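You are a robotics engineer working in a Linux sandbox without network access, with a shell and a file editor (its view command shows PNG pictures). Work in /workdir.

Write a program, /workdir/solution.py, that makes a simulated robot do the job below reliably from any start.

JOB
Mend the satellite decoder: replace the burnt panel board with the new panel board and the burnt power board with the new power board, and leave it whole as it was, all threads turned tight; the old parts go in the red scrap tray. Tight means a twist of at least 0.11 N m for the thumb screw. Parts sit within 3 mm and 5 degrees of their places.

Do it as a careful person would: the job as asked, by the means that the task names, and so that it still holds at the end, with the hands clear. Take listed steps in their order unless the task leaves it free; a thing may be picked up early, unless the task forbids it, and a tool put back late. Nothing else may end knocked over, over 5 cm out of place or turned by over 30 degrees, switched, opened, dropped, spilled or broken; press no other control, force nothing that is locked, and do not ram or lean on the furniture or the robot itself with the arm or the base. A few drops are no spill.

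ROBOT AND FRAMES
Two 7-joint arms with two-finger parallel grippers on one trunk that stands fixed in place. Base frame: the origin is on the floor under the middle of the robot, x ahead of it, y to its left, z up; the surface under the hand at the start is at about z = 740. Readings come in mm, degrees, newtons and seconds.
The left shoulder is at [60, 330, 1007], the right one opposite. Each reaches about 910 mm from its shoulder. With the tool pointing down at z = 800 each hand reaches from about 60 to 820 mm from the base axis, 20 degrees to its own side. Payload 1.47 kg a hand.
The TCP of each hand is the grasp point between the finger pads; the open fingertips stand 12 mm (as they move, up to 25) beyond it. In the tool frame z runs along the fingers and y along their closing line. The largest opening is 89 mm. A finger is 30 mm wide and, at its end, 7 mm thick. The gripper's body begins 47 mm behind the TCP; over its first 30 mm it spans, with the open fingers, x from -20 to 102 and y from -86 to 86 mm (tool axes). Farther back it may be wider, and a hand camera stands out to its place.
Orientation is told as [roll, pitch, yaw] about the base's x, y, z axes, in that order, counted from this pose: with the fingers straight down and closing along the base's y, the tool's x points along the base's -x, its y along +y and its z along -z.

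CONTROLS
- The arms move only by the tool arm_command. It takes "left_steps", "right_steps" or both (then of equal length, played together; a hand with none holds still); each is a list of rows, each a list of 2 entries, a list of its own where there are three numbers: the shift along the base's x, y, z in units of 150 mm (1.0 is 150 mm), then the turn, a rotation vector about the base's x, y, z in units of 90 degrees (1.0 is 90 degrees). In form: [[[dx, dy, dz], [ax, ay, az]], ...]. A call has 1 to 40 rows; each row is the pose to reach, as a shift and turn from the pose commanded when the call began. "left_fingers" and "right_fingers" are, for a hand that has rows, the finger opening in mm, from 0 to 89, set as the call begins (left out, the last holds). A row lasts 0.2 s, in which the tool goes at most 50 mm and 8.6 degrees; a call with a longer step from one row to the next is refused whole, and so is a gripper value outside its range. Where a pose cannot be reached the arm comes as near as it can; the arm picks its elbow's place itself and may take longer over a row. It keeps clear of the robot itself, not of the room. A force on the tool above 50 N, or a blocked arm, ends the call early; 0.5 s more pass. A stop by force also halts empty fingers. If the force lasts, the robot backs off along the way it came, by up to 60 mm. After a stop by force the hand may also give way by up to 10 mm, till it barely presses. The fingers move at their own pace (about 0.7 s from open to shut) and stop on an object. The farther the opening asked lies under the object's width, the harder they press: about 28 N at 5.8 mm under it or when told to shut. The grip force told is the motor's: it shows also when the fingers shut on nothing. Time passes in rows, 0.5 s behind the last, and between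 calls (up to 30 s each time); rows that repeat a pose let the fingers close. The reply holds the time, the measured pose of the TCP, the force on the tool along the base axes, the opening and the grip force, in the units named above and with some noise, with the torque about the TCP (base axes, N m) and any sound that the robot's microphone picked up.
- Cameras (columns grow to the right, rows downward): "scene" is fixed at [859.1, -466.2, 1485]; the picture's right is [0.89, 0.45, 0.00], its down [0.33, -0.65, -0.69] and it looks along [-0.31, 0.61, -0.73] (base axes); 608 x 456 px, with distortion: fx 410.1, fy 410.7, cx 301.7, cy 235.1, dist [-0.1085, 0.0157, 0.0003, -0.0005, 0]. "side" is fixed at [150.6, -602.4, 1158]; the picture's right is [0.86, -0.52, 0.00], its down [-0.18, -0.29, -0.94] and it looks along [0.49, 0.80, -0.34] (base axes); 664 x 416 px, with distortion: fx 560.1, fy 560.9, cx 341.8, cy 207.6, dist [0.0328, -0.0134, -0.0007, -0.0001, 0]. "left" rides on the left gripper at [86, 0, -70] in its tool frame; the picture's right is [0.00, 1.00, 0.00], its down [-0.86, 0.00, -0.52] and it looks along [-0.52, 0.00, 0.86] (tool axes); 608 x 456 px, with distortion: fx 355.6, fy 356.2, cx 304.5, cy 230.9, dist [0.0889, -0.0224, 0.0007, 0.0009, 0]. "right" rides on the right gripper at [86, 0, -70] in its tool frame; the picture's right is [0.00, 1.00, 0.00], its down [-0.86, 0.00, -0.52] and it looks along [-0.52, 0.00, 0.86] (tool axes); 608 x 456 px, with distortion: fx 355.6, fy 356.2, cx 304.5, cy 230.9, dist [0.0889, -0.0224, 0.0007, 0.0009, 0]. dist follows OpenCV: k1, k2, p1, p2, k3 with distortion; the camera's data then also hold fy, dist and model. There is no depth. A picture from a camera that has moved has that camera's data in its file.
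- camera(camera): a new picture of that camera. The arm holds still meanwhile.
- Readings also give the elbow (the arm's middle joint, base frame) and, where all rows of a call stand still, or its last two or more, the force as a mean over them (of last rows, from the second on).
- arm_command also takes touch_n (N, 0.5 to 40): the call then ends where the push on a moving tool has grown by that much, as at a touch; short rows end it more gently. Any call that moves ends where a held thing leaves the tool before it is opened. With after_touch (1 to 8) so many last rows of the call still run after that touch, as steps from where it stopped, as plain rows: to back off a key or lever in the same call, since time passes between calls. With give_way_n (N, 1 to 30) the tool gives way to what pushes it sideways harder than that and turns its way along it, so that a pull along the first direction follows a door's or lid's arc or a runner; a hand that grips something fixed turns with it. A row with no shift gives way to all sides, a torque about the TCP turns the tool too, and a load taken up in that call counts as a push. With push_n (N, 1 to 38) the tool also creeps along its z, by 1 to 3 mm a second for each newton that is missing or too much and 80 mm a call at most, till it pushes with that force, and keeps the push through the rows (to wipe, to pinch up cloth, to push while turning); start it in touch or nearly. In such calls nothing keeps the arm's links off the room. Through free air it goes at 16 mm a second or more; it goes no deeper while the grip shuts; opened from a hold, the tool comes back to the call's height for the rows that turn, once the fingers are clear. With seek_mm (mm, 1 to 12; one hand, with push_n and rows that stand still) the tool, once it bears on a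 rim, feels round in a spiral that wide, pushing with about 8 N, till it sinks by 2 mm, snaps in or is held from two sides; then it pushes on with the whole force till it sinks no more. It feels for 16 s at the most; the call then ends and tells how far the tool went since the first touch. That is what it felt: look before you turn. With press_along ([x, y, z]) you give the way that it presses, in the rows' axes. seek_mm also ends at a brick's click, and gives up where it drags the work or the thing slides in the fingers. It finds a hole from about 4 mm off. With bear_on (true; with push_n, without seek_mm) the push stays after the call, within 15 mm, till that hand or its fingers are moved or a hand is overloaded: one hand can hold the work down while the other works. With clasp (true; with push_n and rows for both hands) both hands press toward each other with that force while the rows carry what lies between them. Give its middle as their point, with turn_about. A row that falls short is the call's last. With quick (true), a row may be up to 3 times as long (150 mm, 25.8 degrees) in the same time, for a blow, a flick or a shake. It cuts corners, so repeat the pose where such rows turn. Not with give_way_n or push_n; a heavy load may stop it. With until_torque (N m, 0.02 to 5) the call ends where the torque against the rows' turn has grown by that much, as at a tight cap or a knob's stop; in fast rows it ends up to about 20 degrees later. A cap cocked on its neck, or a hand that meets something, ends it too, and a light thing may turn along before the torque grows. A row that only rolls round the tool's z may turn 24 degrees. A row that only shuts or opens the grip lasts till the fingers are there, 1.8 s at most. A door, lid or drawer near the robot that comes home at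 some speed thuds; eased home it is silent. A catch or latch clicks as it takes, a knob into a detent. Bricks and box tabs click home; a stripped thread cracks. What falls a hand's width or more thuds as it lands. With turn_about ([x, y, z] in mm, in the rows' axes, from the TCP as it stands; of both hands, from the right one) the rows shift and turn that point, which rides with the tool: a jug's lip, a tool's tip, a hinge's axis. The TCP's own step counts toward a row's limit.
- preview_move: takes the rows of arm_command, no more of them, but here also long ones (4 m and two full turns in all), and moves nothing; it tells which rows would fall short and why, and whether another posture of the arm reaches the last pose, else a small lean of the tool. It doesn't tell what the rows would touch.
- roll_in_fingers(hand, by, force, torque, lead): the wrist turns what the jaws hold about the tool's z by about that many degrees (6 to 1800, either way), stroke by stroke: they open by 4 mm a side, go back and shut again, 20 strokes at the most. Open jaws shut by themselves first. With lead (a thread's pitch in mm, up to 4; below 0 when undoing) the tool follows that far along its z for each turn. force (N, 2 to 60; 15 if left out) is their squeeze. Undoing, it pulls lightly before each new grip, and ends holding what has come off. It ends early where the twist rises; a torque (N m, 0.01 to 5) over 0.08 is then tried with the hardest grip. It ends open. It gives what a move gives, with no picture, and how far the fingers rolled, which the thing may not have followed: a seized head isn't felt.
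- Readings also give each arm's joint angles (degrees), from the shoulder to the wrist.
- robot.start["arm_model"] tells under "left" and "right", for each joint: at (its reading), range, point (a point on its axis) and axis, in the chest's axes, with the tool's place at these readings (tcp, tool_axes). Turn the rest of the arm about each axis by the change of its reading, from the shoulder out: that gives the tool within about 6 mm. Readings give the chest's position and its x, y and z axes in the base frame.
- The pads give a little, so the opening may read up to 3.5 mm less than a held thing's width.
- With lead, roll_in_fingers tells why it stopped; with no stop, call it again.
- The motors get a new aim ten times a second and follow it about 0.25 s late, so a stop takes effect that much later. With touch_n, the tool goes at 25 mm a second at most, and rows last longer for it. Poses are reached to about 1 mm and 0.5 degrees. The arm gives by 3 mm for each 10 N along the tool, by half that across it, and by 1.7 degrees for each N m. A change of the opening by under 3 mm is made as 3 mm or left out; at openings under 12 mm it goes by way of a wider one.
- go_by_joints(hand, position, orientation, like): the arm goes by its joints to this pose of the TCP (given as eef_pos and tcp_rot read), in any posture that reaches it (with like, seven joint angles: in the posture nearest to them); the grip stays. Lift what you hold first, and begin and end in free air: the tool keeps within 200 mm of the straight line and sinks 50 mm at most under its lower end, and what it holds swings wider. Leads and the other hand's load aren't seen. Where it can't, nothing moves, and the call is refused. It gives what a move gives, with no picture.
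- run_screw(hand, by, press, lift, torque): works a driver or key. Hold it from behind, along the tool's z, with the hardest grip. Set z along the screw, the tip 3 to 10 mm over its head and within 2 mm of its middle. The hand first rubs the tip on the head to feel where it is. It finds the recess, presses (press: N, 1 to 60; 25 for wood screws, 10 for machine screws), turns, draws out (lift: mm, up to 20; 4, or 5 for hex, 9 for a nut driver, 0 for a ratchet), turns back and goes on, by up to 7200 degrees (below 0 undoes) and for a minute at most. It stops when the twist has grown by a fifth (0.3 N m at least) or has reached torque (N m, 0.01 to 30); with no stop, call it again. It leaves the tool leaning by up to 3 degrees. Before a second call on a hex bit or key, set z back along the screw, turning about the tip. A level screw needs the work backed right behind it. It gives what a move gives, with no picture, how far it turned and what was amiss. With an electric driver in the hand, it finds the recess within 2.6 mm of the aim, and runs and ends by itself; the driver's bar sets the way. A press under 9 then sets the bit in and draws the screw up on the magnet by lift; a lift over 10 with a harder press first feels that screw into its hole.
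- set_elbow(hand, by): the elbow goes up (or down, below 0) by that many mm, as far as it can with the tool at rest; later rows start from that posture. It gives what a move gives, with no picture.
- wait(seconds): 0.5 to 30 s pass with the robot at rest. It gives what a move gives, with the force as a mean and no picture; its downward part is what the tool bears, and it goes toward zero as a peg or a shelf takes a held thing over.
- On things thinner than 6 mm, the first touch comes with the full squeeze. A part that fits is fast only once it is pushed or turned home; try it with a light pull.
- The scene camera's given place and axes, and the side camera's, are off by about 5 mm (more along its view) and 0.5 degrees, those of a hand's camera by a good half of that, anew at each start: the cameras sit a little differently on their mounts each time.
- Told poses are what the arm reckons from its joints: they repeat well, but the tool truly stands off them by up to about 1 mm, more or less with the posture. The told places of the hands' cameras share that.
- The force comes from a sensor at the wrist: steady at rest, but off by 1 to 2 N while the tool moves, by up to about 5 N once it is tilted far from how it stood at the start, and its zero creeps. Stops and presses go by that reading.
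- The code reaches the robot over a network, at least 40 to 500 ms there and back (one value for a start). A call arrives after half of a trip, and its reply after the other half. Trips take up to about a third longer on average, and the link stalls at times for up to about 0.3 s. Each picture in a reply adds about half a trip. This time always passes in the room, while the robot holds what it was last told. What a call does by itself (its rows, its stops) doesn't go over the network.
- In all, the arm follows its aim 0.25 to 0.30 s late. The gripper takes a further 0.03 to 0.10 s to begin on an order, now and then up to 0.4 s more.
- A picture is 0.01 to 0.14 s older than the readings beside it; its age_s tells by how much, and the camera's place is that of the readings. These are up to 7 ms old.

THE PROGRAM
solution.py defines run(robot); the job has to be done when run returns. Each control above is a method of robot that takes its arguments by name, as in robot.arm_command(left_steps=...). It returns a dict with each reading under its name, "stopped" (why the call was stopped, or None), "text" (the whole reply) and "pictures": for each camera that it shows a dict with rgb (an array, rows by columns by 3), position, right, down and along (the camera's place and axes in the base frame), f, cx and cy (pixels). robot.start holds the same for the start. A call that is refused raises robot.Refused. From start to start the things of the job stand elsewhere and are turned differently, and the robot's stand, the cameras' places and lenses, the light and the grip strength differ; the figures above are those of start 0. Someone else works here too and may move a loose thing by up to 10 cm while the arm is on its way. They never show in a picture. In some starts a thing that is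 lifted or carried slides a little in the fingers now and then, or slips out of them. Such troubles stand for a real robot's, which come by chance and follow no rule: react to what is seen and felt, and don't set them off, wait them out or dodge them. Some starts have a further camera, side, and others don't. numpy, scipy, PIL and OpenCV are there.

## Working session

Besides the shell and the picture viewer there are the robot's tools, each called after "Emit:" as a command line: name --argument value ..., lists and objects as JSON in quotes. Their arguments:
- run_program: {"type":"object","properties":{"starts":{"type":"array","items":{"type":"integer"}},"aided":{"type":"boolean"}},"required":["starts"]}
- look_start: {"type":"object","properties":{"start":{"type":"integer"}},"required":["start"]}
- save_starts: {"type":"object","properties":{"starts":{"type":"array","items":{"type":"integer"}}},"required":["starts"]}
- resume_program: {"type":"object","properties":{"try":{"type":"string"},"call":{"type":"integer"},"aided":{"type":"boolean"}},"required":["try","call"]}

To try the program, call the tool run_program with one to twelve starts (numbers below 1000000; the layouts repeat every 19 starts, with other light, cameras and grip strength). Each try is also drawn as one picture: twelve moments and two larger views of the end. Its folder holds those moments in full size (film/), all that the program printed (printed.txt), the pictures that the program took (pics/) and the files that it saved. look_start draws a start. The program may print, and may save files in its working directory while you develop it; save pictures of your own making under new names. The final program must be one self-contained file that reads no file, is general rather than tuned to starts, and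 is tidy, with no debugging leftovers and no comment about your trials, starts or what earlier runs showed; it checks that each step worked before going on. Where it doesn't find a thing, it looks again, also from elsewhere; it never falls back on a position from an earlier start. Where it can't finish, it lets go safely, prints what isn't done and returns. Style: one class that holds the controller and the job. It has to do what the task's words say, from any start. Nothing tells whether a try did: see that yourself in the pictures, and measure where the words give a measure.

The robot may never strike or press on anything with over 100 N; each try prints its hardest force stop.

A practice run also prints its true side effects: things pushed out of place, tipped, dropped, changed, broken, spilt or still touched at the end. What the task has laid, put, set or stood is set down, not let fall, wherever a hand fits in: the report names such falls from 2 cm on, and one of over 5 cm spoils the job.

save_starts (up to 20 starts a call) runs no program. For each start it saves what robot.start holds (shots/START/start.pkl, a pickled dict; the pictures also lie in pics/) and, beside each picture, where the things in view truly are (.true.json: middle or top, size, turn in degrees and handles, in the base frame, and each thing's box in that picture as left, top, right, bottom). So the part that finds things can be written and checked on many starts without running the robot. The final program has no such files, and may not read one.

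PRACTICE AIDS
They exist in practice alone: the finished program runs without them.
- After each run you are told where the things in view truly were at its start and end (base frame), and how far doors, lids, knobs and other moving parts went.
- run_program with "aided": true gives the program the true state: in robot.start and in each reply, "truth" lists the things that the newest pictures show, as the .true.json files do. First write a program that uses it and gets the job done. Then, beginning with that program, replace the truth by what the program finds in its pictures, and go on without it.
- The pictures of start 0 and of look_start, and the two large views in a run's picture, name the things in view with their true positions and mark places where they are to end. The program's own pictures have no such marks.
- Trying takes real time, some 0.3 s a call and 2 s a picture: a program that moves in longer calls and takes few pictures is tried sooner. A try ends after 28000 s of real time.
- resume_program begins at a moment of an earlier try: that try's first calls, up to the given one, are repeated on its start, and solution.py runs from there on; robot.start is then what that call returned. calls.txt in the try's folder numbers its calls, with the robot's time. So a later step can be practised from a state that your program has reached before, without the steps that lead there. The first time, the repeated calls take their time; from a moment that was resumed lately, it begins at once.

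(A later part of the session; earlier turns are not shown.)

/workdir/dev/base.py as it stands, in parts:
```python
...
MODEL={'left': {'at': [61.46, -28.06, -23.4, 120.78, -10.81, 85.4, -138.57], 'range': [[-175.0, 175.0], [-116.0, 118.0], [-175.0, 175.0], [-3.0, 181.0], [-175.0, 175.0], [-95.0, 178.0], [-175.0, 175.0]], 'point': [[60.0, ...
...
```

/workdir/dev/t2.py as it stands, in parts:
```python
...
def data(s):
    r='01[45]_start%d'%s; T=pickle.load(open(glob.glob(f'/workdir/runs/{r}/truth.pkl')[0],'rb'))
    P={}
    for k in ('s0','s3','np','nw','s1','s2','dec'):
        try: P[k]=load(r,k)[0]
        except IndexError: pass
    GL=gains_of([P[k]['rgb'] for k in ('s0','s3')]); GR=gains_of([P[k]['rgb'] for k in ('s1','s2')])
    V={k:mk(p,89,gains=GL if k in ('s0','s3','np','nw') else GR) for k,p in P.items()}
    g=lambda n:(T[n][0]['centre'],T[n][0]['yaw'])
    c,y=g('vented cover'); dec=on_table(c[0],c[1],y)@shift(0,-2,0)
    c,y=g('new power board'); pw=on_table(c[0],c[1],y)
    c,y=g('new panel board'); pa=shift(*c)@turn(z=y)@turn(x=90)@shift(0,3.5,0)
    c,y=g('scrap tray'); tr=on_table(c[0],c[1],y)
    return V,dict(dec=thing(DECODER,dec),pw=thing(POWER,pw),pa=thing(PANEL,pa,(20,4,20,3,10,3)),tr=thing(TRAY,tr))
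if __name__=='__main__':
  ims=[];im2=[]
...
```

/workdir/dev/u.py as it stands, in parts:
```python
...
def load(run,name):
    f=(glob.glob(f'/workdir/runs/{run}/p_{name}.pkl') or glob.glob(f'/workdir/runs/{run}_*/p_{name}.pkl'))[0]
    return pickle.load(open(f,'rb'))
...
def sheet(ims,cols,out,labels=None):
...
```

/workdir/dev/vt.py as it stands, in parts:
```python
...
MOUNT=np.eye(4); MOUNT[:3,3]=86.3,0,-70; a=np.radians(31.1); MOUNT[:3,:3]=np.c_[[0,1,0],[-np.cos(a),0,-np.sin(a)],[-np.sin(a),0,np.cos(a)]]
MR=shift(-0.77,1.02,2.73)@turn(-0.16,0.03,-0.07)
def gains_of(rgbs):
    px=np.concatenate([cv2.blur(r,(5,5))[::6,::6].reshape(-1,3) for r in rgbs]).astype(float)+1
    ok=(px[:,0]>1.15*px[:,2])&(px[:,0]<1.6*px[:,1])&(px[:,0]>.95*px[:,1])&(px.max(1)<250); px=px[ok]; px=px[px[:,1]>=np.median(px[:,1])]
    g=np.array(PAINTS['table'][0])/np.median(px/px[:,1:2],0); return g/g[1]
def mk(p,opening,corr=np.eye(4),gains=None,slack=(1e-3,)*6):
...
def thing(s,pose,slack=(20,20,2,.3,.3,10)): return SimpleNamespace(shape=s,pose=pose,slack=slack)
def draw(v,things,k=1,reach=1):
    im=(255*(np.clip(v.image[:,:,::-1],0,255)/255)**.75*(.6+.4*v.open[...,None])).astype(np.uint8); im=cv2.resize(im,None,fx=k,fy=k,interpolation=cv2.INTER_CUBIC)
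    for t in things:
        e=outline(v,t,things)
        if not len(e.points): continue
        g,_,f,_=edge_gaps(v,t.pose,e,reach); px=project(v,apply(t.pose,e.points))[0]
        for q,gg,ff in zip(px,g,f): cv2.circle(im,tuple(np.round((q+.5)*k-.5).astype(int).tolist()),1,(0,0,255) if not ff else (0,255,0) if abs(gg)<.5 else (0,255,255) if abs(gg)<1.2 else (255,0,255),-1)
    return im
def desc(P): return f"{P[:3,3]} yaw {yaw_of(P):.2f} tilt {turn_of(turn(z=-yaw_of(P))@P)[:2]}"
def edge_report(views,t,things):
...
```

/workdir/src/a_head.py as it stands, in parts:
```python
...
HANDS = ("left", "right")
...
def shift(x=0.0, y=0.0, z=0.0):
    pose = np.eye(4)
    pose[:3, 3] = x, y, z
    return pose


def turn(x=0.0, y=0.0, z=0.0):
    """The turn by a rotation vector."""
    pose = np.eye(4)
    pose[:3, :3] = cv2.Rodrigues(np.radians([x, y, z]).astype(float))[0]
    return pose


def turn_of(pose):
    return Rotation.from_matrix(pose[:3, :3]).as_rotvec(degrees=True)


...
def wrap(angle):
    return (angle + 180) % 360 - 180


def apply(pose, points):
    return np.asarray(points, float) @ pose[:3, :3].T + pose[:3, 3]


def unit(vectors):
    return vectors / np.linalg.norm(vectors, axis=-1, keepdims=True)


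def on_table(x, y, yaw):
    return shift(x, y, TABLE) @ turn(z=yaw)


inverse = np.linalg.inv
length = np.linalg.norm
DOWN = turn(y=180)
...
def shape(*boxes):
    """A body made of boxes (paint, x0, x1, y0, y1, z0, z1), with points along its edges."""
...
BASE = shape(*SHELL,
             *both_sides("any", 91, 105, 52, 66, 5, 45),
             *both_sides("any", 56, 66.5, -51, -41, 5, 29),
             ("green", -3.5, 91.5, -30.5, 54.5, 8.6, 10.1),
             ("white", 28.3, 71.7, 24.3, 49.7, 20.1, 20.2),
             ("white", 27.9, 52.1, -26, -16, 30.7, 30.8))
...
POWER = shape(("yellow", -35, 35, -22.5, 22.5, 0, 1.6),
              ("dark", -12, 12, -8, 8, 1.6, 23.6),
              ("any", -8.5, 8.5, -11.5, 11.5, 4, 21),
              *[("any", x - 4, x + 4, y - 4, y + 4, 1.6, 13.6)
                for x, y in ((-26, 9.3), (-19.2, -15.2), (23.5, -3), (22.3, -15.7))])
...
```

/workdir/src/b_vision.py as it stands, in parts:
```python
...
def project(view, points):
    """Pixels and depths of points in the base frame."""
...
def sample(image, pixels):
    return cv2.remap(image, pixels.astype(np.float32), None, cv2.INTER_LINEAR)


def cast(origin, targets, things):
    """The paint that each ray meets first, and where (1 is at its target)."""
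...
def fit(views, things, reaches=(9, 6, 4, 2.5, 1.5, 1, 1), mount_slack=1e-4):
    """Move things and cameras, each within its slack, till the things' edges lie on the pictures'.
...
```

```bash
cd /workdir/dev && cat > t3.py <<'E'
from vt import *
from u import plane,grid
# power board: several views by the left camera
def crop(v,t,things,w=60,k=None):
    c,d=project(v,apply(t.pose,[0,0,8])); r=int(w*356/d); c=c.astype(int); k=max(1,int(round(240/r)))
    im=np.pad(draw(v,things,k),((600,600),(600,600),(0,0))); return cv2.resize(im[600+(c[1]-r)*k:600+(c[1]+r)*k,600+(c[0]-r)*k:600+(c[0]+r)*k],(460,460))
if __name__=='__main__':
  D=on_table(465.9,36,-83.6); ims=[]
  for r,n,o,pose in (('009','w3',36,D@shift(-55,18,14)),('009','w1',24,D@shift(-55,18,14)),('009','w00',24,D@shift(-55,18,60)),('011','all',36,D@shift(-55,18,14)),('011','all2',36,D@shift(-55,18,14)),('010','q3',24,D@shift(-55,18,14)),('005','nw_a',89,None),('005','nw_top',89,None)):
    p,info=load(r,n); v=mk(p,o,MR if r!='009' and pose is not None else np.eye(4),gains=np.ones(3))
    if pose is None:
        T=[x for x in (info['truth']['things'] if isinstance(info['truth'],dict) else info['truth']) if x['name']=='new power board'][0]; pose=on_table(*T['centre'][:2],T['yaw']); th=[]
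    else: th=[thing(BASE,D.copy(),(3,3,3,.3,.3,1))]
    t=thing(POWER,pose,(5,5,3,1,1,5)); fit([v],[t]+th,reaches=(5,4,3,2.5,1.5,1,1)); print(r,n,desc(inverse(th[0].pose)@t.pose if th else t.pose),t.score); edge_report([v],t,[t]+th)
    ims.append(crop(v,t,[t]+th,50))
  sheet(ims,4,'a')
E
python t3.py
```

```text
009 w3 [-54.78  16.8   17.71] yaw 0.28 tilt [0.63 0.38] 0.8804347826086957
('*', -22.5, 0.0) [ 0.   -0.06 -0.  ] 0:-0.06
('*', 22.5, 1.6) [0.   0.22 0.02] 0:+0.21
(-35.0, '*', 1.6) [-0.1  0.   0. ] 0:-0.10
(35.0, '*', 1.6) [0.12 0.   0.  ] 0:+0.12
(-12.0, '*', 23.6) [ 0.56  0.   -0.  ] 0:+0.57
(12.0, '*', 23.6) [-0.02  0.   -0.  ] 0:-0.02
(-12.0, -8.0, '*') [0.49 0.06 0.  ] 0:+0.50
(12.0, -8.0, '*') [-0.03  0.    0.  ] 0:-0.03
009 w1 [-55.28  17.37  17.68] yaw -0.14 tilt [-0.21  0.4 ] 0.9696969696969697
('*', -22.5, -0.0) [ 0.   -0.14 -0.01] 0:-0.13
(-35.0, '*', 1.6) [ 0.08  0.   -0.  ] 0:+0.08
(35.0, '*', 1.6) [0.06 0.   0.  ] 0:+0.06
009 w00 [-54.21  17.38  60.97] yaw 0.62 tilt [ 0.19 -0.05] 0.9705882352941176
('*', -22.5, 0.0) [0.   0.01 0.  ] 0:+0.00
(-35.0, '*', 1.6) [-0.07  0.    0.  ] 0:-0.07
(35.0, '*', 1.6) [0.02 0.   0.  ] 0:+0.02
011 all [-54.7   17.41  15.83] yaw -0.43 tilt [-0.    0.63] 0.8356164383561644
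('*', -22.5, 0.0) [ 0.   -0.07 -0.  ] 0:-0.06
('*', 22.5, 1.6) [ 0.   -0.23 -0.02] 0:-0.20
(-35.0, '*', 1.6) [-0.58  0.    0.03] 0:-0.57
(35.0, '*', 0.0) [ 0.05  0.   -0.  ] 0:+0.05
(-12.0, '*', 23.6) [ 0.14  0.   -0.01] 0:+0.14
(12.0, '*', 1.6) [ 0.06  0.   -0.  ] 0:+0.06
(-12.0, -8.0, '*') [0.52 0.24 0.  ] 0:+0.59
011 all2 [-55.5   18.68  17.99] yaw -0.44 tilt [ 0.13 -0.37] 0.9080459770114943
('*', -22.5, 1.6) [ 0.   -0.14  0.  ] 0:-0.14
('*', 22.5, 1.6) [0.   0.47 0.01] 0:+0.47
(-35.0, '*', -0.0) [-0.07  0.   -0.  ] 0:-0.07
(35.0, '*', 1.6) [0.12 0.   0.01] 0:+0.11
(-12.0, '*', 1.6) [0.55 0.   0.02] 0:+0.54
(-12.0, 8.0, '*') [ 0.29 -0.97  0.  ] 0:+1.03
(12.0, -8.0, '*') [ 0.01 -0.14  0.  ] 0:+0.15
010 q3 [-54.25  18.05  15.26] yaw -0.20 tilt [ 0.16 -0.18] 0.9655172413793104
('*', -22.5, 0.0) [ 0. -0. -0.] 0:-0.00
('*', 22.5, 1.6) [0.   0.07 0.01] 0:+0.05
(-35.0, '*', 1.6) [-0.01  0.    0.  ] 0:-0.01
(35.0, '*', -0.0) [ 0.13  0.   -0.01] 0:+0.12
(12.0, 8.0, '*') [-0.35 -0.22  0.  ] 0:-0.42
005 nw_a [643.7  428.68 742.31] yaw 10.81 tilt [ 0.06 -0.38] 0.7439024390243902
('*', -22.5, 0.0) [ 0.   -0.03 -0.  ] 0:-0.02
('*', 22.5, 1.6) [0.   0.25 0.03] 0:+0.21
(-35.0, '*', 0.0) [-0.16  0.   -0.  ] 0:-0.17
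(35.0, '*', 1.6) [0.11 0.   0.01] 0:+0.11
(-12.0, '*', 1.6) [0.48 0.   0.01] 0:+0.48
(-12.0, 8.0, '*') [ 0.52 -0.15  0.  ] 0:+0.55
(12.0, -8.0, '*') [-0.03  0.02  0.  ] 0:-0.03
005 nw_top [644.35 429.82 741.69] yaw 10.26 tilt [ 0.11 -0.14] 0.6705882352941176
('*', -22.5, 1.6) [ 0.    0.25 -0.  ] 0:+0.25
('*', 22.5, 1.6) [0. 0. 0.] 0:+0.00
(-35.0, '*', 1.6) [ 0.01  0.   -0.  ] 0:+0.01
(35.0, '*', 1.6) [0.25 0.   0.01] 0:+0.25
(-12.0, '*', 1.6) [0.42 0.   0.  ] 0:+0.42
(12.0, '*', 23.6) [0.01 0.   0.  ] 0:+0.01
(12.0, -8.0, '*') [ 0.   -0.02  0.  ] 0:+0.02
```

View /workdir/v/a.png

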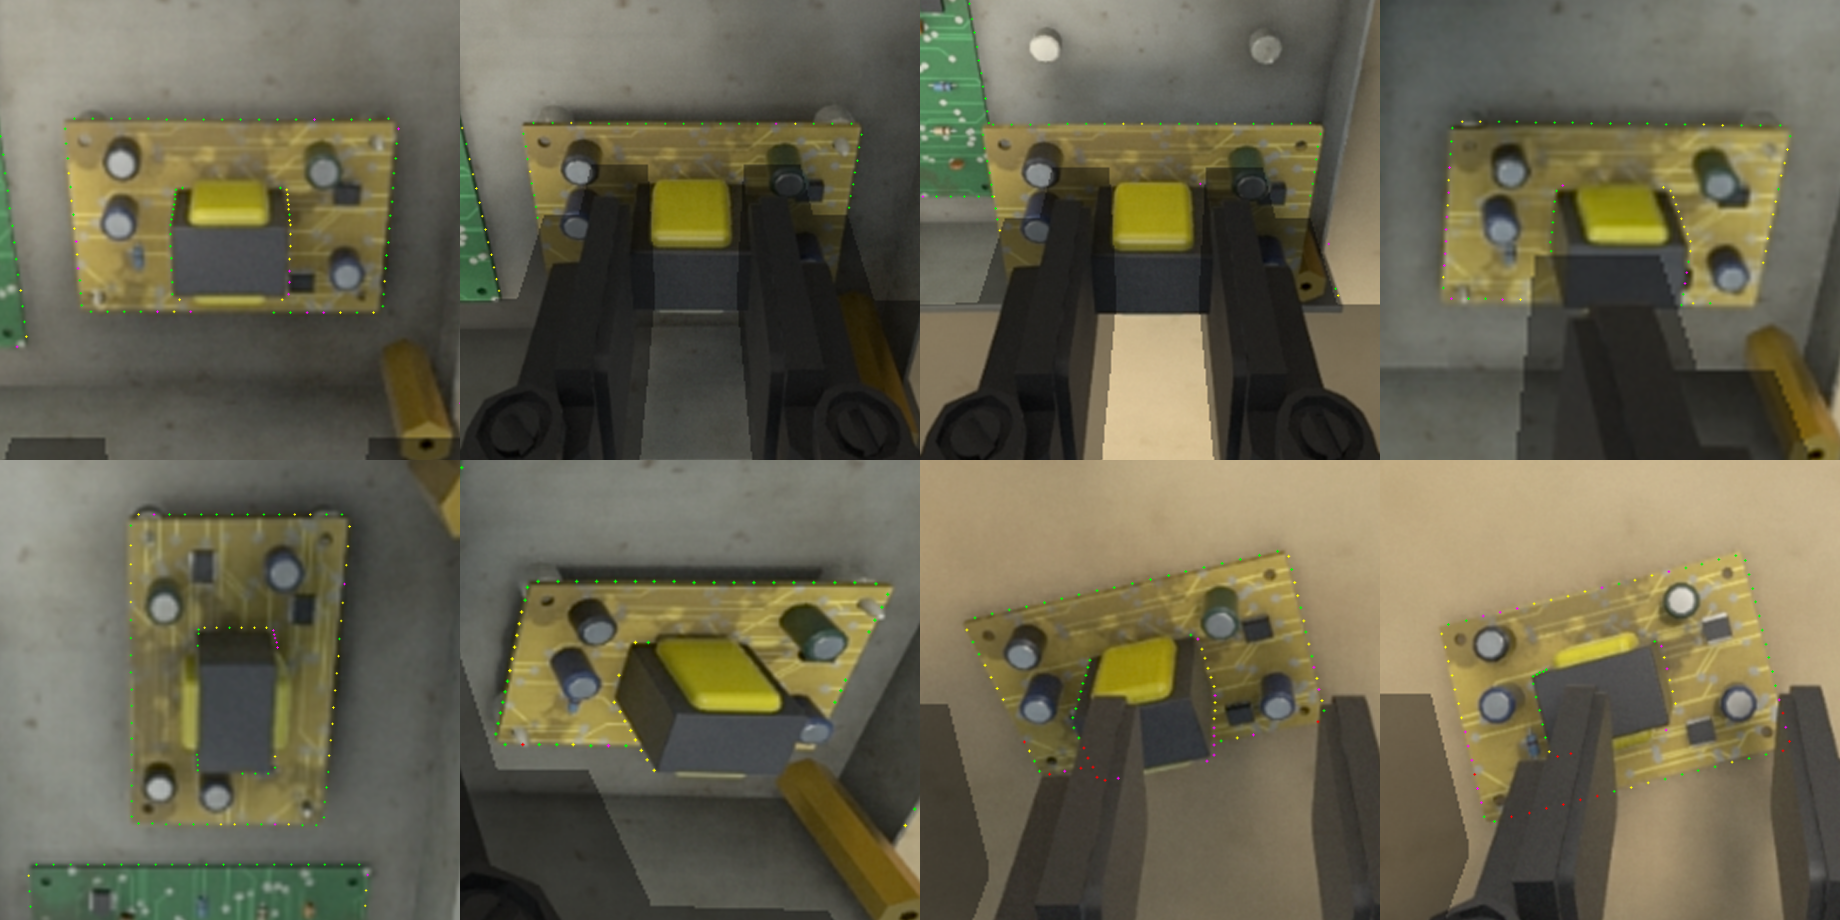

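```bash
cd /workdir/dev && cat > t4.py <<'E'
from t2 import *
import pickle
def rays(v,px):
    K=np.array([[v.focal[0],0,v.centre[0]],[0,v.focal[1],v.centre[1]],[0,0,1]])
    n=cv2.undistortPoints(px.astype(float).reshape(-1,1,2),K,np.array(v.dist,float)).reshape(-1,2)
    d=np.c_[n,np.ones(len(n))]@v.eye[:3,:3].T; o=v.eye[:3,3]; return o+d*((740-o[2])/d[:,2:])
S={}
def add(v,th):
    px=np.stack(np.meshgrid(np.arange(2,608,3),np.arange(2,456,3)),-1); sh=px.shape[:2]; px=px.reshape(-1,2); X=rays(v,px)
    pa=cast(v.eye[:3,3],X,th)[0].reshape(sh); im=cv2.GaussianBlur(v.image,(0,0),1)[px[:,1],px[:,0]]+2
    ok=(v.open[px[:,1],px[:,0]]>0)&(X[:,0]>260)&(X[:,0]<730)&(abs(X[:,1])<480)&(ndimage.minimum_filter(pa,3)==ndimage.maximum_filter(pa,3)).ravel(); pa=pa.ravel()
    if not (ok&(pa==0)).any(): return
    ref=np.median(im[ok&(pa==0),1])
    for n,k in PAINT.items():
        c=im[ok&(pa==k)]
        if len(c): S.setdefault(n,[]).append(np.c_[np.log(c[:,0]/c[:,1]),np.log(c[:,2]/c[:,1]),c[:,1]/ref])
for s in range(19):
    V,T=data(s)
    for k,v in V.items():
        th=[thing(t.shape,t.pose.copy(),t.slack) for t in T.values()]; fit([v],th); add(v,th)
D=on_table(465.9,36,-83.6)
PAINTS['brown']=((80,60,40),0); PAINT['brown']=len(PAINT)
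BP=shape(("brown",)+POWER.boxes[0][1:],*POWER.boxes[1:]); BN=shape(("brown",)+PANEL.boxes[0][1:],*PANEL.boxes[1:])
G=gains_of([load('005',n)[0]['rgb'] for n in ('all',)])
for n in ('all','panel_b','panel_f','plug_a','plug_b','plug_top','pow_c'):
    v=mk(load('005',n)[0],89,MR,G); add(v,[thing(BASE,D),thing(BP,D@shift(-55,18,14)),thing(BN,D@shift(0,-46,25)),thing(PLUG,D@shift(40,-21,22))])
im=np.zeros((900,900,3),np.float32)
col=dict(table=(120,170,200),grey=(160,160,160),green=(0,255,0),yellow=(0,255,255),blue=(255,80,0),red=(0,0,255),brown=(255,0,255))
for n,l in S.items():
    a=np.vstack(l); print(n,len(a),*[np.percentile(a[:,j],[.5,5,50,95,99.5]) for j in range(3)])
    if n in col:
        H=np.histogram2d(a[:,1],a[:,0],300,[[-1.8,1.2],[-1.5,1.5]])[0]; H=np.log1p(H/H.max()*300); H/=H.max(); im+=cv2.resize(H,(900,900),interpolation=0)[...,None]*col[n]
for k in range(0,900,60): im[k,:]+=30; im[:,(k+30)%900]+=30
im[540,:]+=60; im[:,450]+=60
cv2.imwrite('../v/a.png',np.clip(im,0,255).astype(np.uint8))
E
python t4.py
```

```text
table 2140252 [0.1  0.12 0.13 0.16 0.27] [-0.49 -0.41 -0.37 -0.33 -0.3 ] [0.41 0.7  1.   1.15 1.24]
grey 254445 [-0.09 -0.05 -0.02  0.1   0.21] [-0.4  -0.25 -0.06 -0.01  0.01] [0.09 0.24 0.52 0.75 0.89]
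green 40861 [-0.94 -0.87 -0.67 -0.12  0.02] [-0.75 -0.72 -0.6  -0.19  0.01] [0.1  0.23 0.69 0.92 1.08]
yellow 5635 [-0.01  0.07  0.14  0.17  0.19] [-0.95 -0.89 -0.75 -0.36 -0.08] [0.25 0.44 0.83 1.1  1.24]
dark 3577 [-0.1  -0.07 -0.01  0.12  0.17] [-0.6  -0.4  -0.03  0.03  0.06] [0.1  0.18 0.35 0.46 0.63]
any 12048 [-0.2  -0.07  0.02  0.25  0.39] [-2.81 -1.25 -0.16 -0.02  0.3 ] [0.09 0.18 0.54 1.1  1.72]
red 61294 [0.15 0.78 0.89 1.1  1.29] [-0.43 -0.3  -0.15 -0.11 -0.08] [0.14 0.23 0.39 0.48 0.7 ]
slot 3 [-0.01 -0.01 -0.01  0.01  0.01] [-0.08 -0.08 -0.05 -0.05 -0.05] [0.49 0.49 0.5  0.52 0.53]
blue 2427 [-0.79 -0.72 -0.33 -0.18 -0.17] [0.31 0.34 0.51 0.65 0.72] [0.16 0.23 0.5  0.78 0.8 ]
white 3250 [-0.11 -0.09 -0.02  0.04  0.11] [-0.28 -0.18 -0.08 -0.02 -0.  ] [0.32 0.44 0.79 1.05 1.2 ]
brown 4485 [-0.18  0.01  0.12  0.27  0.31] [-0.49 -0.45 -0.23 -0.07  0.15] [0.1  0.14 0.28 0.63 0.84]
```

View /workdir/v/a.png

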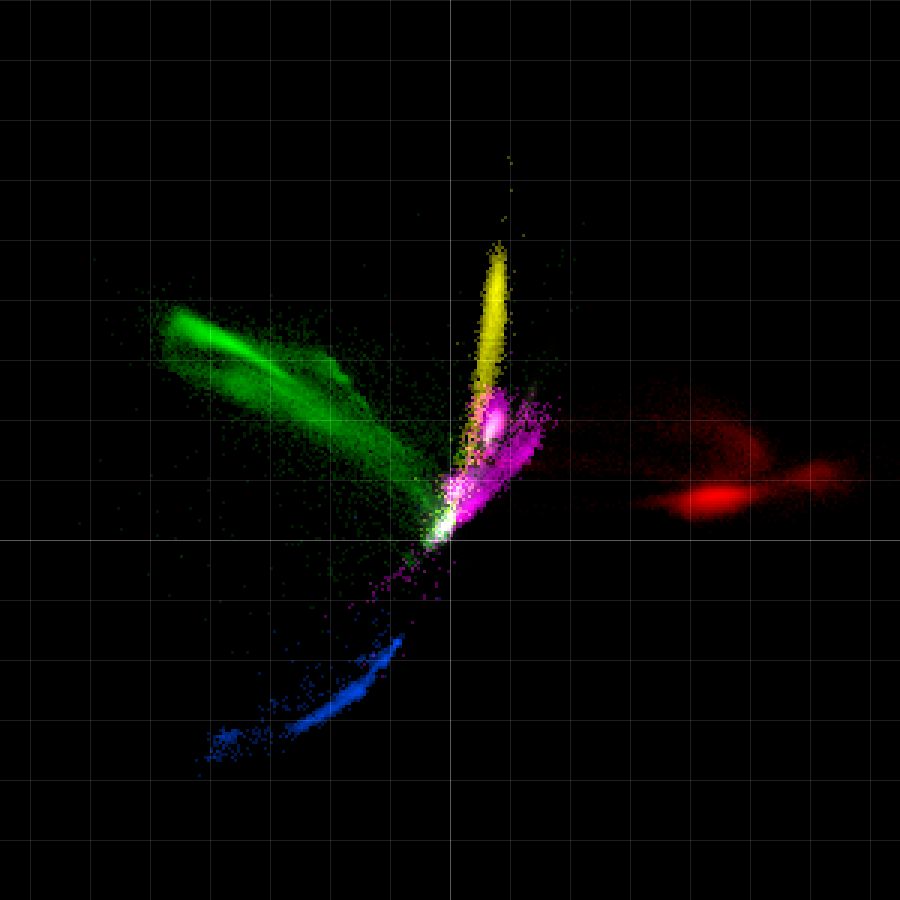

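```bash
cd /workdir && cat > src/b_arm.py <<'E'


# ---------------------------------------------------------------- the arms

def forward(arm, angles):
    """The tool's pose at these joint angles, and a point and the direction of each joint's axis."""
    pose, points, axes = np.eye(4), [], []
    for point, axis, angle in zip(arm.points, arm.axes, angles - arm.angles):
        points.append(apply(pose, point))
        axes.append(pose[:3, :3] @ axis)
        joint = turn(*axis * angle)
        joint[:3, 3] = point - apply(joint, point)
        pose = pose @ joint
    return pose @ arm.tool, np.array(points), np.array(axes)


def posture(arm, goal):
    """Joint angles, elbow up, that reach a pose of the tool; None where there are none."""
    out = goal[:3, 3] - arm.points[0]
    bearing = np.degrees(np.arctan2(out[1], out[0])) * arm.axes[0, 2]
    for swivel in (0, 25, -25):
        angles = np.array([bearing, 10, swivel, 90, 0, 80, 0], float)
        pose, _, axes = forward(arm, angles)
        angles[6] = turn_of(goal @ inverse(pose)) @ axes[6]
        for _ in range(20):
            pose, points, axes = forward(arm, angles)
            miss = np.r_[(goal - pose)[:3, 3] / 300, np.radians(turn_of(goal @ inverse(pose)))]
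            if length(miss) < 1e-3:
                break
            rates = np.c_[np.cross(axes, pose[:3, 3] - points) / 300, axes].T * (1, 1, 0, 1, 1, 1, 1)
            change = np.degrees(np.linalg.solve(rates.T @ rates + 1e-4 * np.eye(7), rates.T @ miss))
            angles = wrap(angles + change * min(1, 25 / np.abs(change).max()))
        else:
            return None
        if leeway(arm, angles) > 3:
            return angles
    return None


def leeway(arm, angles):
    """By how many degrees a posture stays off the joints' ends and off the stretched elbow."""
    if angles is None:
        return -np.inf
    return min((angles - arm.ends[:, 0]).min(), (arm.ends[:, 1] - angles).min(), angles[3] - 15)
E
cd dev && cat > t5.py <<'E'
from vt import *
exec(open('/workdir/src/b_arm.py').read())
exec([l for l in open('base.py') if l.startswith('MODEL')][0])
def mkarm(m):
    tool=shift(*m['tcp'])@shift(z=1007); tool[:3,:3]=Rotation.from_matrix(np.transpose(m['tool_axes'])).as_matrix()
    return SimpleNamespace(points=np.array(m['point'])+[0,0,1007],axes=unit(np.array(m['axis'])),angles=np.array(m['at']),ends=np.array(m['range']),tool=tool)
ARM={h:mkarm(MODEL[h]) for h in HANDS}
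def campose(c,yaw,tilt): return shift(*c)@turn(z=yaw)@turn(y=31.1-tilt)@DOWN@shift(-86.3,0,70)
if __name__=='__main__':
  t0=time.time()
  for r in (300,500,600,650,680,700,710,720,740): print(r,posture(ARM['left'],shift(60+r,330,800)@turn(z=90)@DOWN),posture(ARM['left'],shift(60+r,330,950)@turn(z=0)@DOWN))
  print((time.time()-t0)/18)
  p=load('014_start1','s0')[0]; v=mk(p,89)
  C=np.stack(np.meshgrid(np.arange(150,900,3.),np.arange(-560,700,3.),[745.],indexing='ij'),-1)[:,:,0]
  ims=[]
  for S in ([((450,400,1200),20,8),((450,150,1200),0,8),((450,-60,1200),0,8),((450,-330,1200),-20,8)],
          [((480,370,1200),90,18),((480,60,1200),90,12),((480,-60,1200),-90,12),((480,-370,1200),-90,18)],
          [((430,330,1200),50,25),((430,60,1200),50,10),((430,-60,1200),-50,10),((430,-330,1200),-50,25)],
          [((330,330,1200),45,15),((560,150,1200),45,15),((560,-150,1200),-45,15),((330,-330,1200),-45,15)]):
    n=0
    for (c,y,t),h in zip(S,('left','left','right','right')):
        T=campose(c,y,t); v.eye=T@MOUNT; n=n+sample(v.open,project(v,C)[0]); print(h,T[:3,3],posture(ARM[h],T))
    im=(np.minimum(n,3)*60+(n>0)*70).astype(np.uint8); cv2.rectangle(im,((-450+560)//3,(240-150)//3),((580+560)//3,(790-150)//3),255); ims.append(im)
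  sheet(ims,2,'a')
E
python t5.py
```

```text
300 [ -0.01 -13.02   0.   162.92   0.01  30.1  -90.02] [-28.26 -36.85  25.   149.38  16.15  65.69 165.4 ]
500 [ -0.01  19.81   0.   121.32   0.    38.87 -90.01] None
600 [ -0.01  36.01   0.    95.02   0.    48.98 -90.01] None
650 [ -0.01  45.77   0.    78.17   0.    56.06 -90.01] [ -15.14   40.58   25.     65.22  -16.35   77.47 -171.99]
680 [ -0.01  53.06   0.    65.27   0.    61.68 -90.01] None
700 [ -0.01  59.32   0.    54.01   0.    66.67 -90.01] None
710 [ -0.01  63.38   0.    46.66   0.    69.96 -90.01] None
720 [ -0.01  69.69   0.    35.13   0.    75.19 -90.  ] None
740 None None
0.002786821789211697
left [ 498.79  417.76 1101.75] [ -32.31   17.56   25.     72.47   -2.41  114.12 -167.42]
left [ 501.92  150.   1101.75] [  18.03   22.53    0.     63.8     7.74  115.55 -159.98]
right [ 501.92  -60.   1101.75] [  25.89   33.79    0.     46.62   11.42  120.08 -150.15]
right [ 498.79 -347.76 1101.75] [  -5.82   13.5     0.     76.42    5.97  112.43 -164.63]
left [ 480.    438.19 1112.26] [ -21.39   -4.66    0.     98.28   12.19   91.21 -111.65]
left [ 480.    118.64 1105.61] [ 18.    -7.42   0.   105.55  18.67  76.49 -75.54]
right [ 480.   -118.64 1105.61] [ 18.01  -7.41   0.   105.53  18.67  76.49 -75.52]
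right [ 480.   -438.19 1112.26] [ -21.39   -4.68    0.     98.29   12.19   91.21 -111.64]
left [ 480.38  390.04 1121.23] [ -10.43   -5.43    0.     96.81    3.89   93.33 -140.36]
left [ 465.56  102.37 1103.63] [  18.88    2.67    0.     92.44   19.65   92.65 -111.55]
right [ 465.56 -102.37 1103.63] [  18.89    2.65    0.     92.45   19.65   92.65 -111.54]
right [ 480.38 -390.04 1121.23] [ -10.43   -5.45    0.     96.83    3.89   93.32 -140.36]
left [ 374.9   374.9  1108.81] [ -14.73  -18.69    0.    111.16    8.2   101.42 -149.09]
left [ 604.9   194.9  1108.81] [   7.78   31.47    0.     49.88   13.44  108.09 -124.09]
right [ 604.9  -194.9  1108.81] [   7.79   31.41    0.     49.94   13.43  108.07 -124.09]
right [ 374.9  -374.9  1108.81] [ -14.74  -18.71    0.    111.18    8.2   101.42 -149.09]
```

View /workdir/v/a.png

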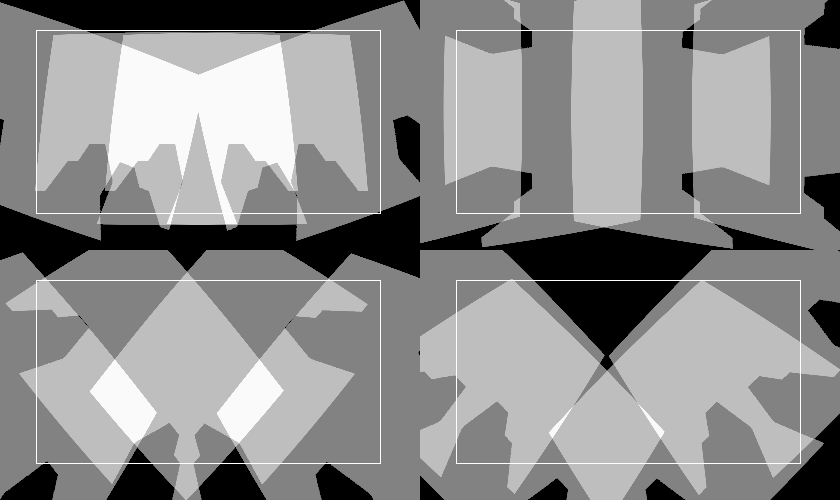

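```bash
cd /workdir/dev && cat > t6.py <<'E'
from t2 import *
# mean rectified picture of the panel's solder side
acc=[];
for s in range(19):
    V,T=data(s)
    if 'np' not in V: continue
    t=T['pa']; v=V['np']; fit([v],[t])
    x,z=np.meshgrid(np.arange(-65,65,.1),np.arange(16,-16,-.1)); P=np.stack([x,0*x+.8,z],-1)
    acc.append(sample(v.image,project(v,apply(t.pose,P))[0]))
m=np.median(acc,0); r=cv2.GaussianBlur(m[...,0],(0,0),8); mx=(r==ndimage.maximum_filter(r,30))&(abs(x)<60)&(abs(z)<12.5)
rr=ndimage.maximum_filter(r[::-1,::-1],45)
L=sorted([(round(float(r[i,j]-rr[i,j])),round(float(x[i,j]),1),round(float(z[i,j]),1)) for i,j in zip(*np.nonzero(mx))],reverse=True)[:20]; print(L)
im=np.clip(m[...,::-1]*1.3,0,255).astype(np.uint8).copy()
for _,a,b in L[:10]: cv2.circle(im,(int((a+65)*10),int((16-b)*10)),20,(0,0,255),1)
cv2.imwrite('../v/a.png',im)
E
python t6.py
```

```text
[(60, 5.1, -6.2), (59, 55.2, -1.4), (44, 46.5, -1.3), (40, 40.0, -8.0), (40, 35.4, 7.3), (37, 13.5, 3.5), (37, -1.1, -4.9), (36, 35.8, -7.4), (34, -5.8, -1.5), (33, 22.4, -6.8), (33, -15.7, 6.0), (32, -18.3, 8.3), (32, -39.5, 3.7), (31, -8.6, -8.0), (5, 20.8, 3.4), (2, -53.0, -8.8), (1, -49.1, -8.0), (0, 38.6, 2.0), (0, 22.5, 8.8), (0, -0.3, 0.1)]
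```

View /workdir/v/a.png

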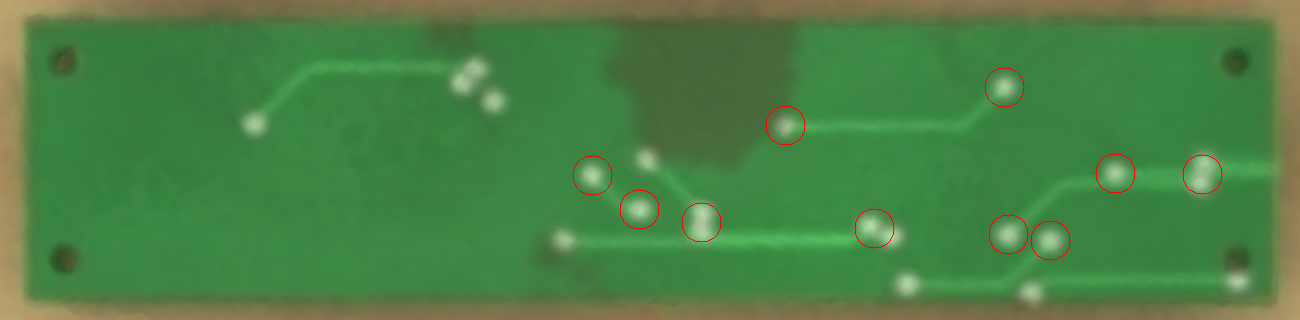

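```bash
cd /workdir && cat runs/006_start1/solution.py | sed -n '/^def run/,$p' | head -20; grep -n "holding\|hold" runs/006_start1/printed.txt | head; sed -n 1,22p runs/006_start1/printed.txt | cut -c1-260; python - <<'E'
import pickle
s=pickle.load(open('/workdir/shots/3/start.pkl','rb')); print({k:(v if k not in('pictures','arm_model','text') else '..') for k,v in s.items()}); print({k:v for k,v in s['pictures']['left'].items() if k!='rgb'})
E
cat runs/012_start1/printed.txt | cut -c1-330 | head -30
```

```text
def run(robot):
    b=B(robot); h='right'; Y=-84
    D=lambda x,y,z: np.array([468,35.3,740])+rz(Y)@np.array([x,y,z])
    b.goj(h,D(40,-24,110),down(Y+90))
    b.move(h,D(40,-24,75),f=36); b.move(h,D(40,-24,58)); b.pic(h,'pl0'); b.grip(h,0)
    for k in range(4):
        b.shift(h,[0,0,1.5],hold=2,tag='pull')
    b.pic(h,'pl1'); b.tr('link plug','decoder base')
    if b.truth['decoder base'][0]['foot_top_z'][1]>787.5:
        b.shift(h,[0,0,-6],step=2)
        Rl=rz(Y+90)@rx(-35)@R0
        b.goj('left',D(-57,16,110)-Rl[:,2]*24,Rl)
        b.move('left',D(-57,16,48)-Rl[:,2]*24,f=0)
        b.shift('left',[0,0,-20],step=2,touch_n=10,tag='hold')
        b.shift('left',[0,0,-5],step=2,hold=2,tag='hold')
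        b.pic('side','holding')
        for k in range(9):
            b.shift(h,[0,0,1.0],hold=2,tag='pull'); print(b.last['left_wrist_force'])
        b.shift(h,[0,0,10],step=2); b.pic(h,'pl2'); b.tr('link plug','decoder base')
        b.shift('left',[0,0,80]); b.shift('left',[0,150,30])
14:hold t 200.4 rt 45.4 left [477.1, 106.9, 800.3] [-35.3, -0.2, 5.8] F [0.5, -0.3, 0.7] T [0.11, 0.09, -0.07] w 0.0 22.6 stopped in row 8 (left hand): the force on the tool changed by as much as was asked; the c []
15:hold t 202.1 rt 52.0 left [477.1, 106.9, 800.2] [-35.3, -0.1, 5.7] F [-1.9, 0.2, 10.2] T [-0.01, 0.11, -0.05] w 0.0 22.4  []
goj t 182.1 rt 4.3 right [448.8, -6.8, 850.0] [-0.1, 0.0, 6.0] F [0.0, 0.0, 0.3] T [0.01, 0.0, 0.0] w 88.3 0.0  []
 t 183.5 rt 5.8 right [448.1, -7.2, 814.9] [0.0, -0.2, 5.9] F [0.2, 0.1, 0.0] T [-0.01, 0.03, -0.01] w 35.5 0.0  []
 t 184.5 rt 7.1 right [448.8, -6.7, 798.5] [0.0, -0.2, 5.9] F [0.0, 0.0, 0.3] T [0.0, 0.0, 0.0] w 35.5 0.0  []
grip t 185.9 rt 10.2 right [448.5, -7.0, 798.3] [0.0, -0.2, 5.9] F [0.1, -0.1, 0.4] T [-0.01, 0.02, 0.0] w 24.0 27.8  []
pull t 187.2 rt 13.0 right [448.5, -7.0, 798.3] [0.0, -0.2, 5.9] F [0.6, 0.5, -2.4] T [0.02, -0.02, 0.01] w 24.0 28.0  []
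pull t 188.6 rt 15.5 right [448.3, -7.0, 799.9] [0.0, -0.2, 5.9] F [0.3, 0.4, -3.7] T [0.0, 0.04, 0.0] w 24.0 28.3  []
pull t 189.9 rt 18.7 right [448.4, -7.0, 801.5] [0.0, -0.2, 5.9] F [0.0, 0.3, -3.5] T [0.0, 0.01, -0.01] w 24.0 28.4  []
pull t 191.2 rt 21.3 right [448.4, -7.2, 803.5] [0.0, -0.2, 5.9] F [0.0, 0.3, -3.7] T [0.0, 0.0, -0.01] w 24.0 27.5  []
    T link plug [437.0, -8.0, 778.0] -84.0 1 [768.0, 788.0]
    T decoder base [467.0, 35.0, 767.0] -84.0 2 [740.0, 794.0]
 t 192.9 rt 25.7 right [448.9, -6.8, 798.6] [-0.1, -0.2, 5.9] F [-1.1, -1.4, 0.0] T [-0.08, 0.05, 0.0] w 24.0 28.0  []
goj t 196.8 rt 35.8 left [477.0, 106.9, 869.6] [-35.1, 0.0, 5.9] F [0.2, -0.6, 0.3] T [0.12, 0.05, -0.04] w 29.4 0.1  []
 t 198.1 rt 39.0 left [476.7, 107.3, 807.5] [-35.1, -0.1, 5.9] F [0.8, -0.6, 0.2] T [0.1, 0.12, -0.08] w 0.0 22.4  []
hold t 200.4 rt 45.4 left [477.1, 106.9, 800.3] [-35.3, -0.2, 5.8] F [0.5, -0.3, 0.7] T [0.11, 0.09, -0.07] w 0.0 22.6 stopped in row 8 (left hand): the force on the tool changed by as much as was asked; the c []
hold t 202.1 rt 52.0 left [477.1, 106.9, 800.2] [-35.3, -0.1, 5.7] F [-1.9, 0.2, 10.2] T [-0.01, 0.11, -0.05] w 0.0 22.4  []
pull t 203.8 rt 57.8 right [448.8, -6.8, 798.6] [0.0, -0.3, 5.9] F [1.3, 0.5, -2.8] T [-0.01, -0.03, 0.0] w 24.0 27.7  []
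[-2.1, 0.0, 10.1]
pull t 205.1 rt 62.2 right [448.8, -6.8, 798.6] [0.0, -0.3, 5.9] F [1.7, 1.0, -5.8] T [0.01, -0.03, 0.0] w 24.0 28.1  []
[-2.1, 0.1, 10.2]
pull t 206.4 rt 66.7 right [448.9, -7.1, 799.7] [0.0, -0.2, 5.9] F [1.1, 0.4, -5.8] T [-0.01, 0.0, -0.01] w 24.0 28.3  []
[-1.9, 0.0, 10.4]
pull t 207.8 rt 70.8 right [449.0, -7.1, 800.8] [0.0, -0.2, 5.9] F [1.2, 0.5, -6.0] T [-0.02, 0.04, -0.01] w 24.0 27.7  []
{'stopped': None, 'text': '..', 'clock': 0.0, 'left_eef_pos': [452.7, 97.3, 1039.2], 'left_tcp_rot': [0.0, 0.0, 0.1], 'left_wrist_force': [0.0, 0.0, 0.0], 'left_wrist_torque': [0.0, 0.0, 0.0], 'left_grip_width': 88.9, 'left_grasp_force': 0.1, 'left_joint angles': [27.7, -4.4, 2.9, 110.0, 0.2, 74.4, -149.4], 'left_elbow': [84.9, 313.8, 1302.9], 'right_eef_pos': [471.4, -260.4, 997.1], 'right_tcp_rot': [0.0, 0.0, 0.0], 'right_wrist_force': [0.0, 0.0, 0.0], 'right_wrist_torque': [0.0, 0.0, 0.0], 'right_grip_width': 88.9, 'right_grasp_force': 0.1, 'right_joint angles': [85.9, -31.3, -64.1, 122.3, -29.0, 74.6, -146.2], 'right_elbow': [98.0, -466.1, 1269.1], 'chest position': [-0.0, 0.2, 1007.0], 'chest axes': [[1.0, 0.0004, 0.0], [-0.0004, 1.0, 0.0], [0.0, 0.0, 1.0]], 'pictures': '..', 'arm_model': '..'}
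{'position': array([ 366.8,   96. , 1108.7]), 'right': array([-1.7e-03,  1.0e+00, -3.0e-04]), 'down': array([0.856 , 0.0016, 0.517 ]), 'along': array([ 5.17e-01,  7.00e-04, -8.56e-01]), 'f': 355.6, 'cx': 304.5, 'cy': 230.9, 'fy': 356.2, 'dist': array([ 0.0889, -0.0224,  0.0007,  0.0009,  0.    ]), 'model': 'radial', 'age_s': 0.035}
twist-2 t 583.9 rt 219.8 right [535.5, -54.6, 813.9] [-0.1, -0.1, 119.6] F [0.1, 0.2, -0.3] T [-0.04, 0.02, 0.03] w 16.0 27.8  []
      [21.8, 26.3, 9.1, 108.8, -5.5, 45.2, 94.2]
clock: 583.9
left_eef_pos: [400.2, 350.1, 950.0]
left_tcp_rot: [0.1, 0.2, 59.9]
left_wrist_force: [0.0, -0.2, 0.4]
left_mean force: [0.26, -0.23, 0.5]
left_wrist_torque: [0.01, 0.0, -0.01]
left_grip_width: 35.8
left_grasp_force: 0.2
left_joint angles: [-2.3, -24.1, -1.0, 143.2, -0.4, 61.0, -123.2]
left_elbow: [-10.9, 328.0, 1296.1]
right_eef_pos: [535.5, -54.6, 813.9]
right_tcp_rot: [-0.1, -0.1, 119.6]
right_wrist_force: [0.1, 0.2, -0.3]
right_mean force: [0.07, 0.16, -0.32]
right_wrist_torque: [-0.04, 0.02, 0.03]
right_grip_width: 16.0
right_grasp_force: 27.8
right_joint angles: [21.8, 26.3, 9.1, 108.8, -5.5, 45.2, 94.2]
right_elbow: [221.2, -257.0, 1247.1]
right joints allow a turn about the tool's z of: [120.0, -300.0]
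chest position: [0.0, -0.0, 1007.0]
chest axes: [[1.0, 0.0, 0.0], [0.0, 1.0, 0.0], [0.0, 0.0, 1.0]]
dict_keys(['stopped', 'text', 'clock', 'left_eef_pos', 'left_tcp_rot', 'left_wrist_force', 'left_mean force', 'left_wrist_torque', 'left_grip_width', 'left_grasp_force', 'left_joint angles', 'left_elbow', 'right_eef_pos', 'right_tcp_rot', 'right_wrist_force', 'right_mean force', 'right_wrist_torque', 'right_grip_width', 'right_g
twist-2 t 585.4 rt 223.5 right [535.5, -54.6, 813.9] [-0.1, -0.1, 117.5] F [0.2, 0.1, -0.3] T [-0.01, 0.03, 0.0] w 16.0 28.1  []
      [22.1, 26.3, 8.7, 108.8, -5.3, 45.2, 96.2]
twist-2 t 586.9 rt 227.2 right [535.5, -54.6, 813.9] [0.0, -0.1, 115.6] F [0.2, 0.1, -0.3] T [0.02, 0.04, 0.01] w 16.0 27.9  []
      [22.5, 26.3, 8.3, 108.8, -5.1, 45.2, 97.9]
twist-2 t 588.4 rt 231.4 right [535.5, -54.6, 813.9] [-0.1, -0.1, 113.5] F [0.2, 0.2, -0.5] T [0.02, 0.05, 0.02] w 16.0 28.1  []
```

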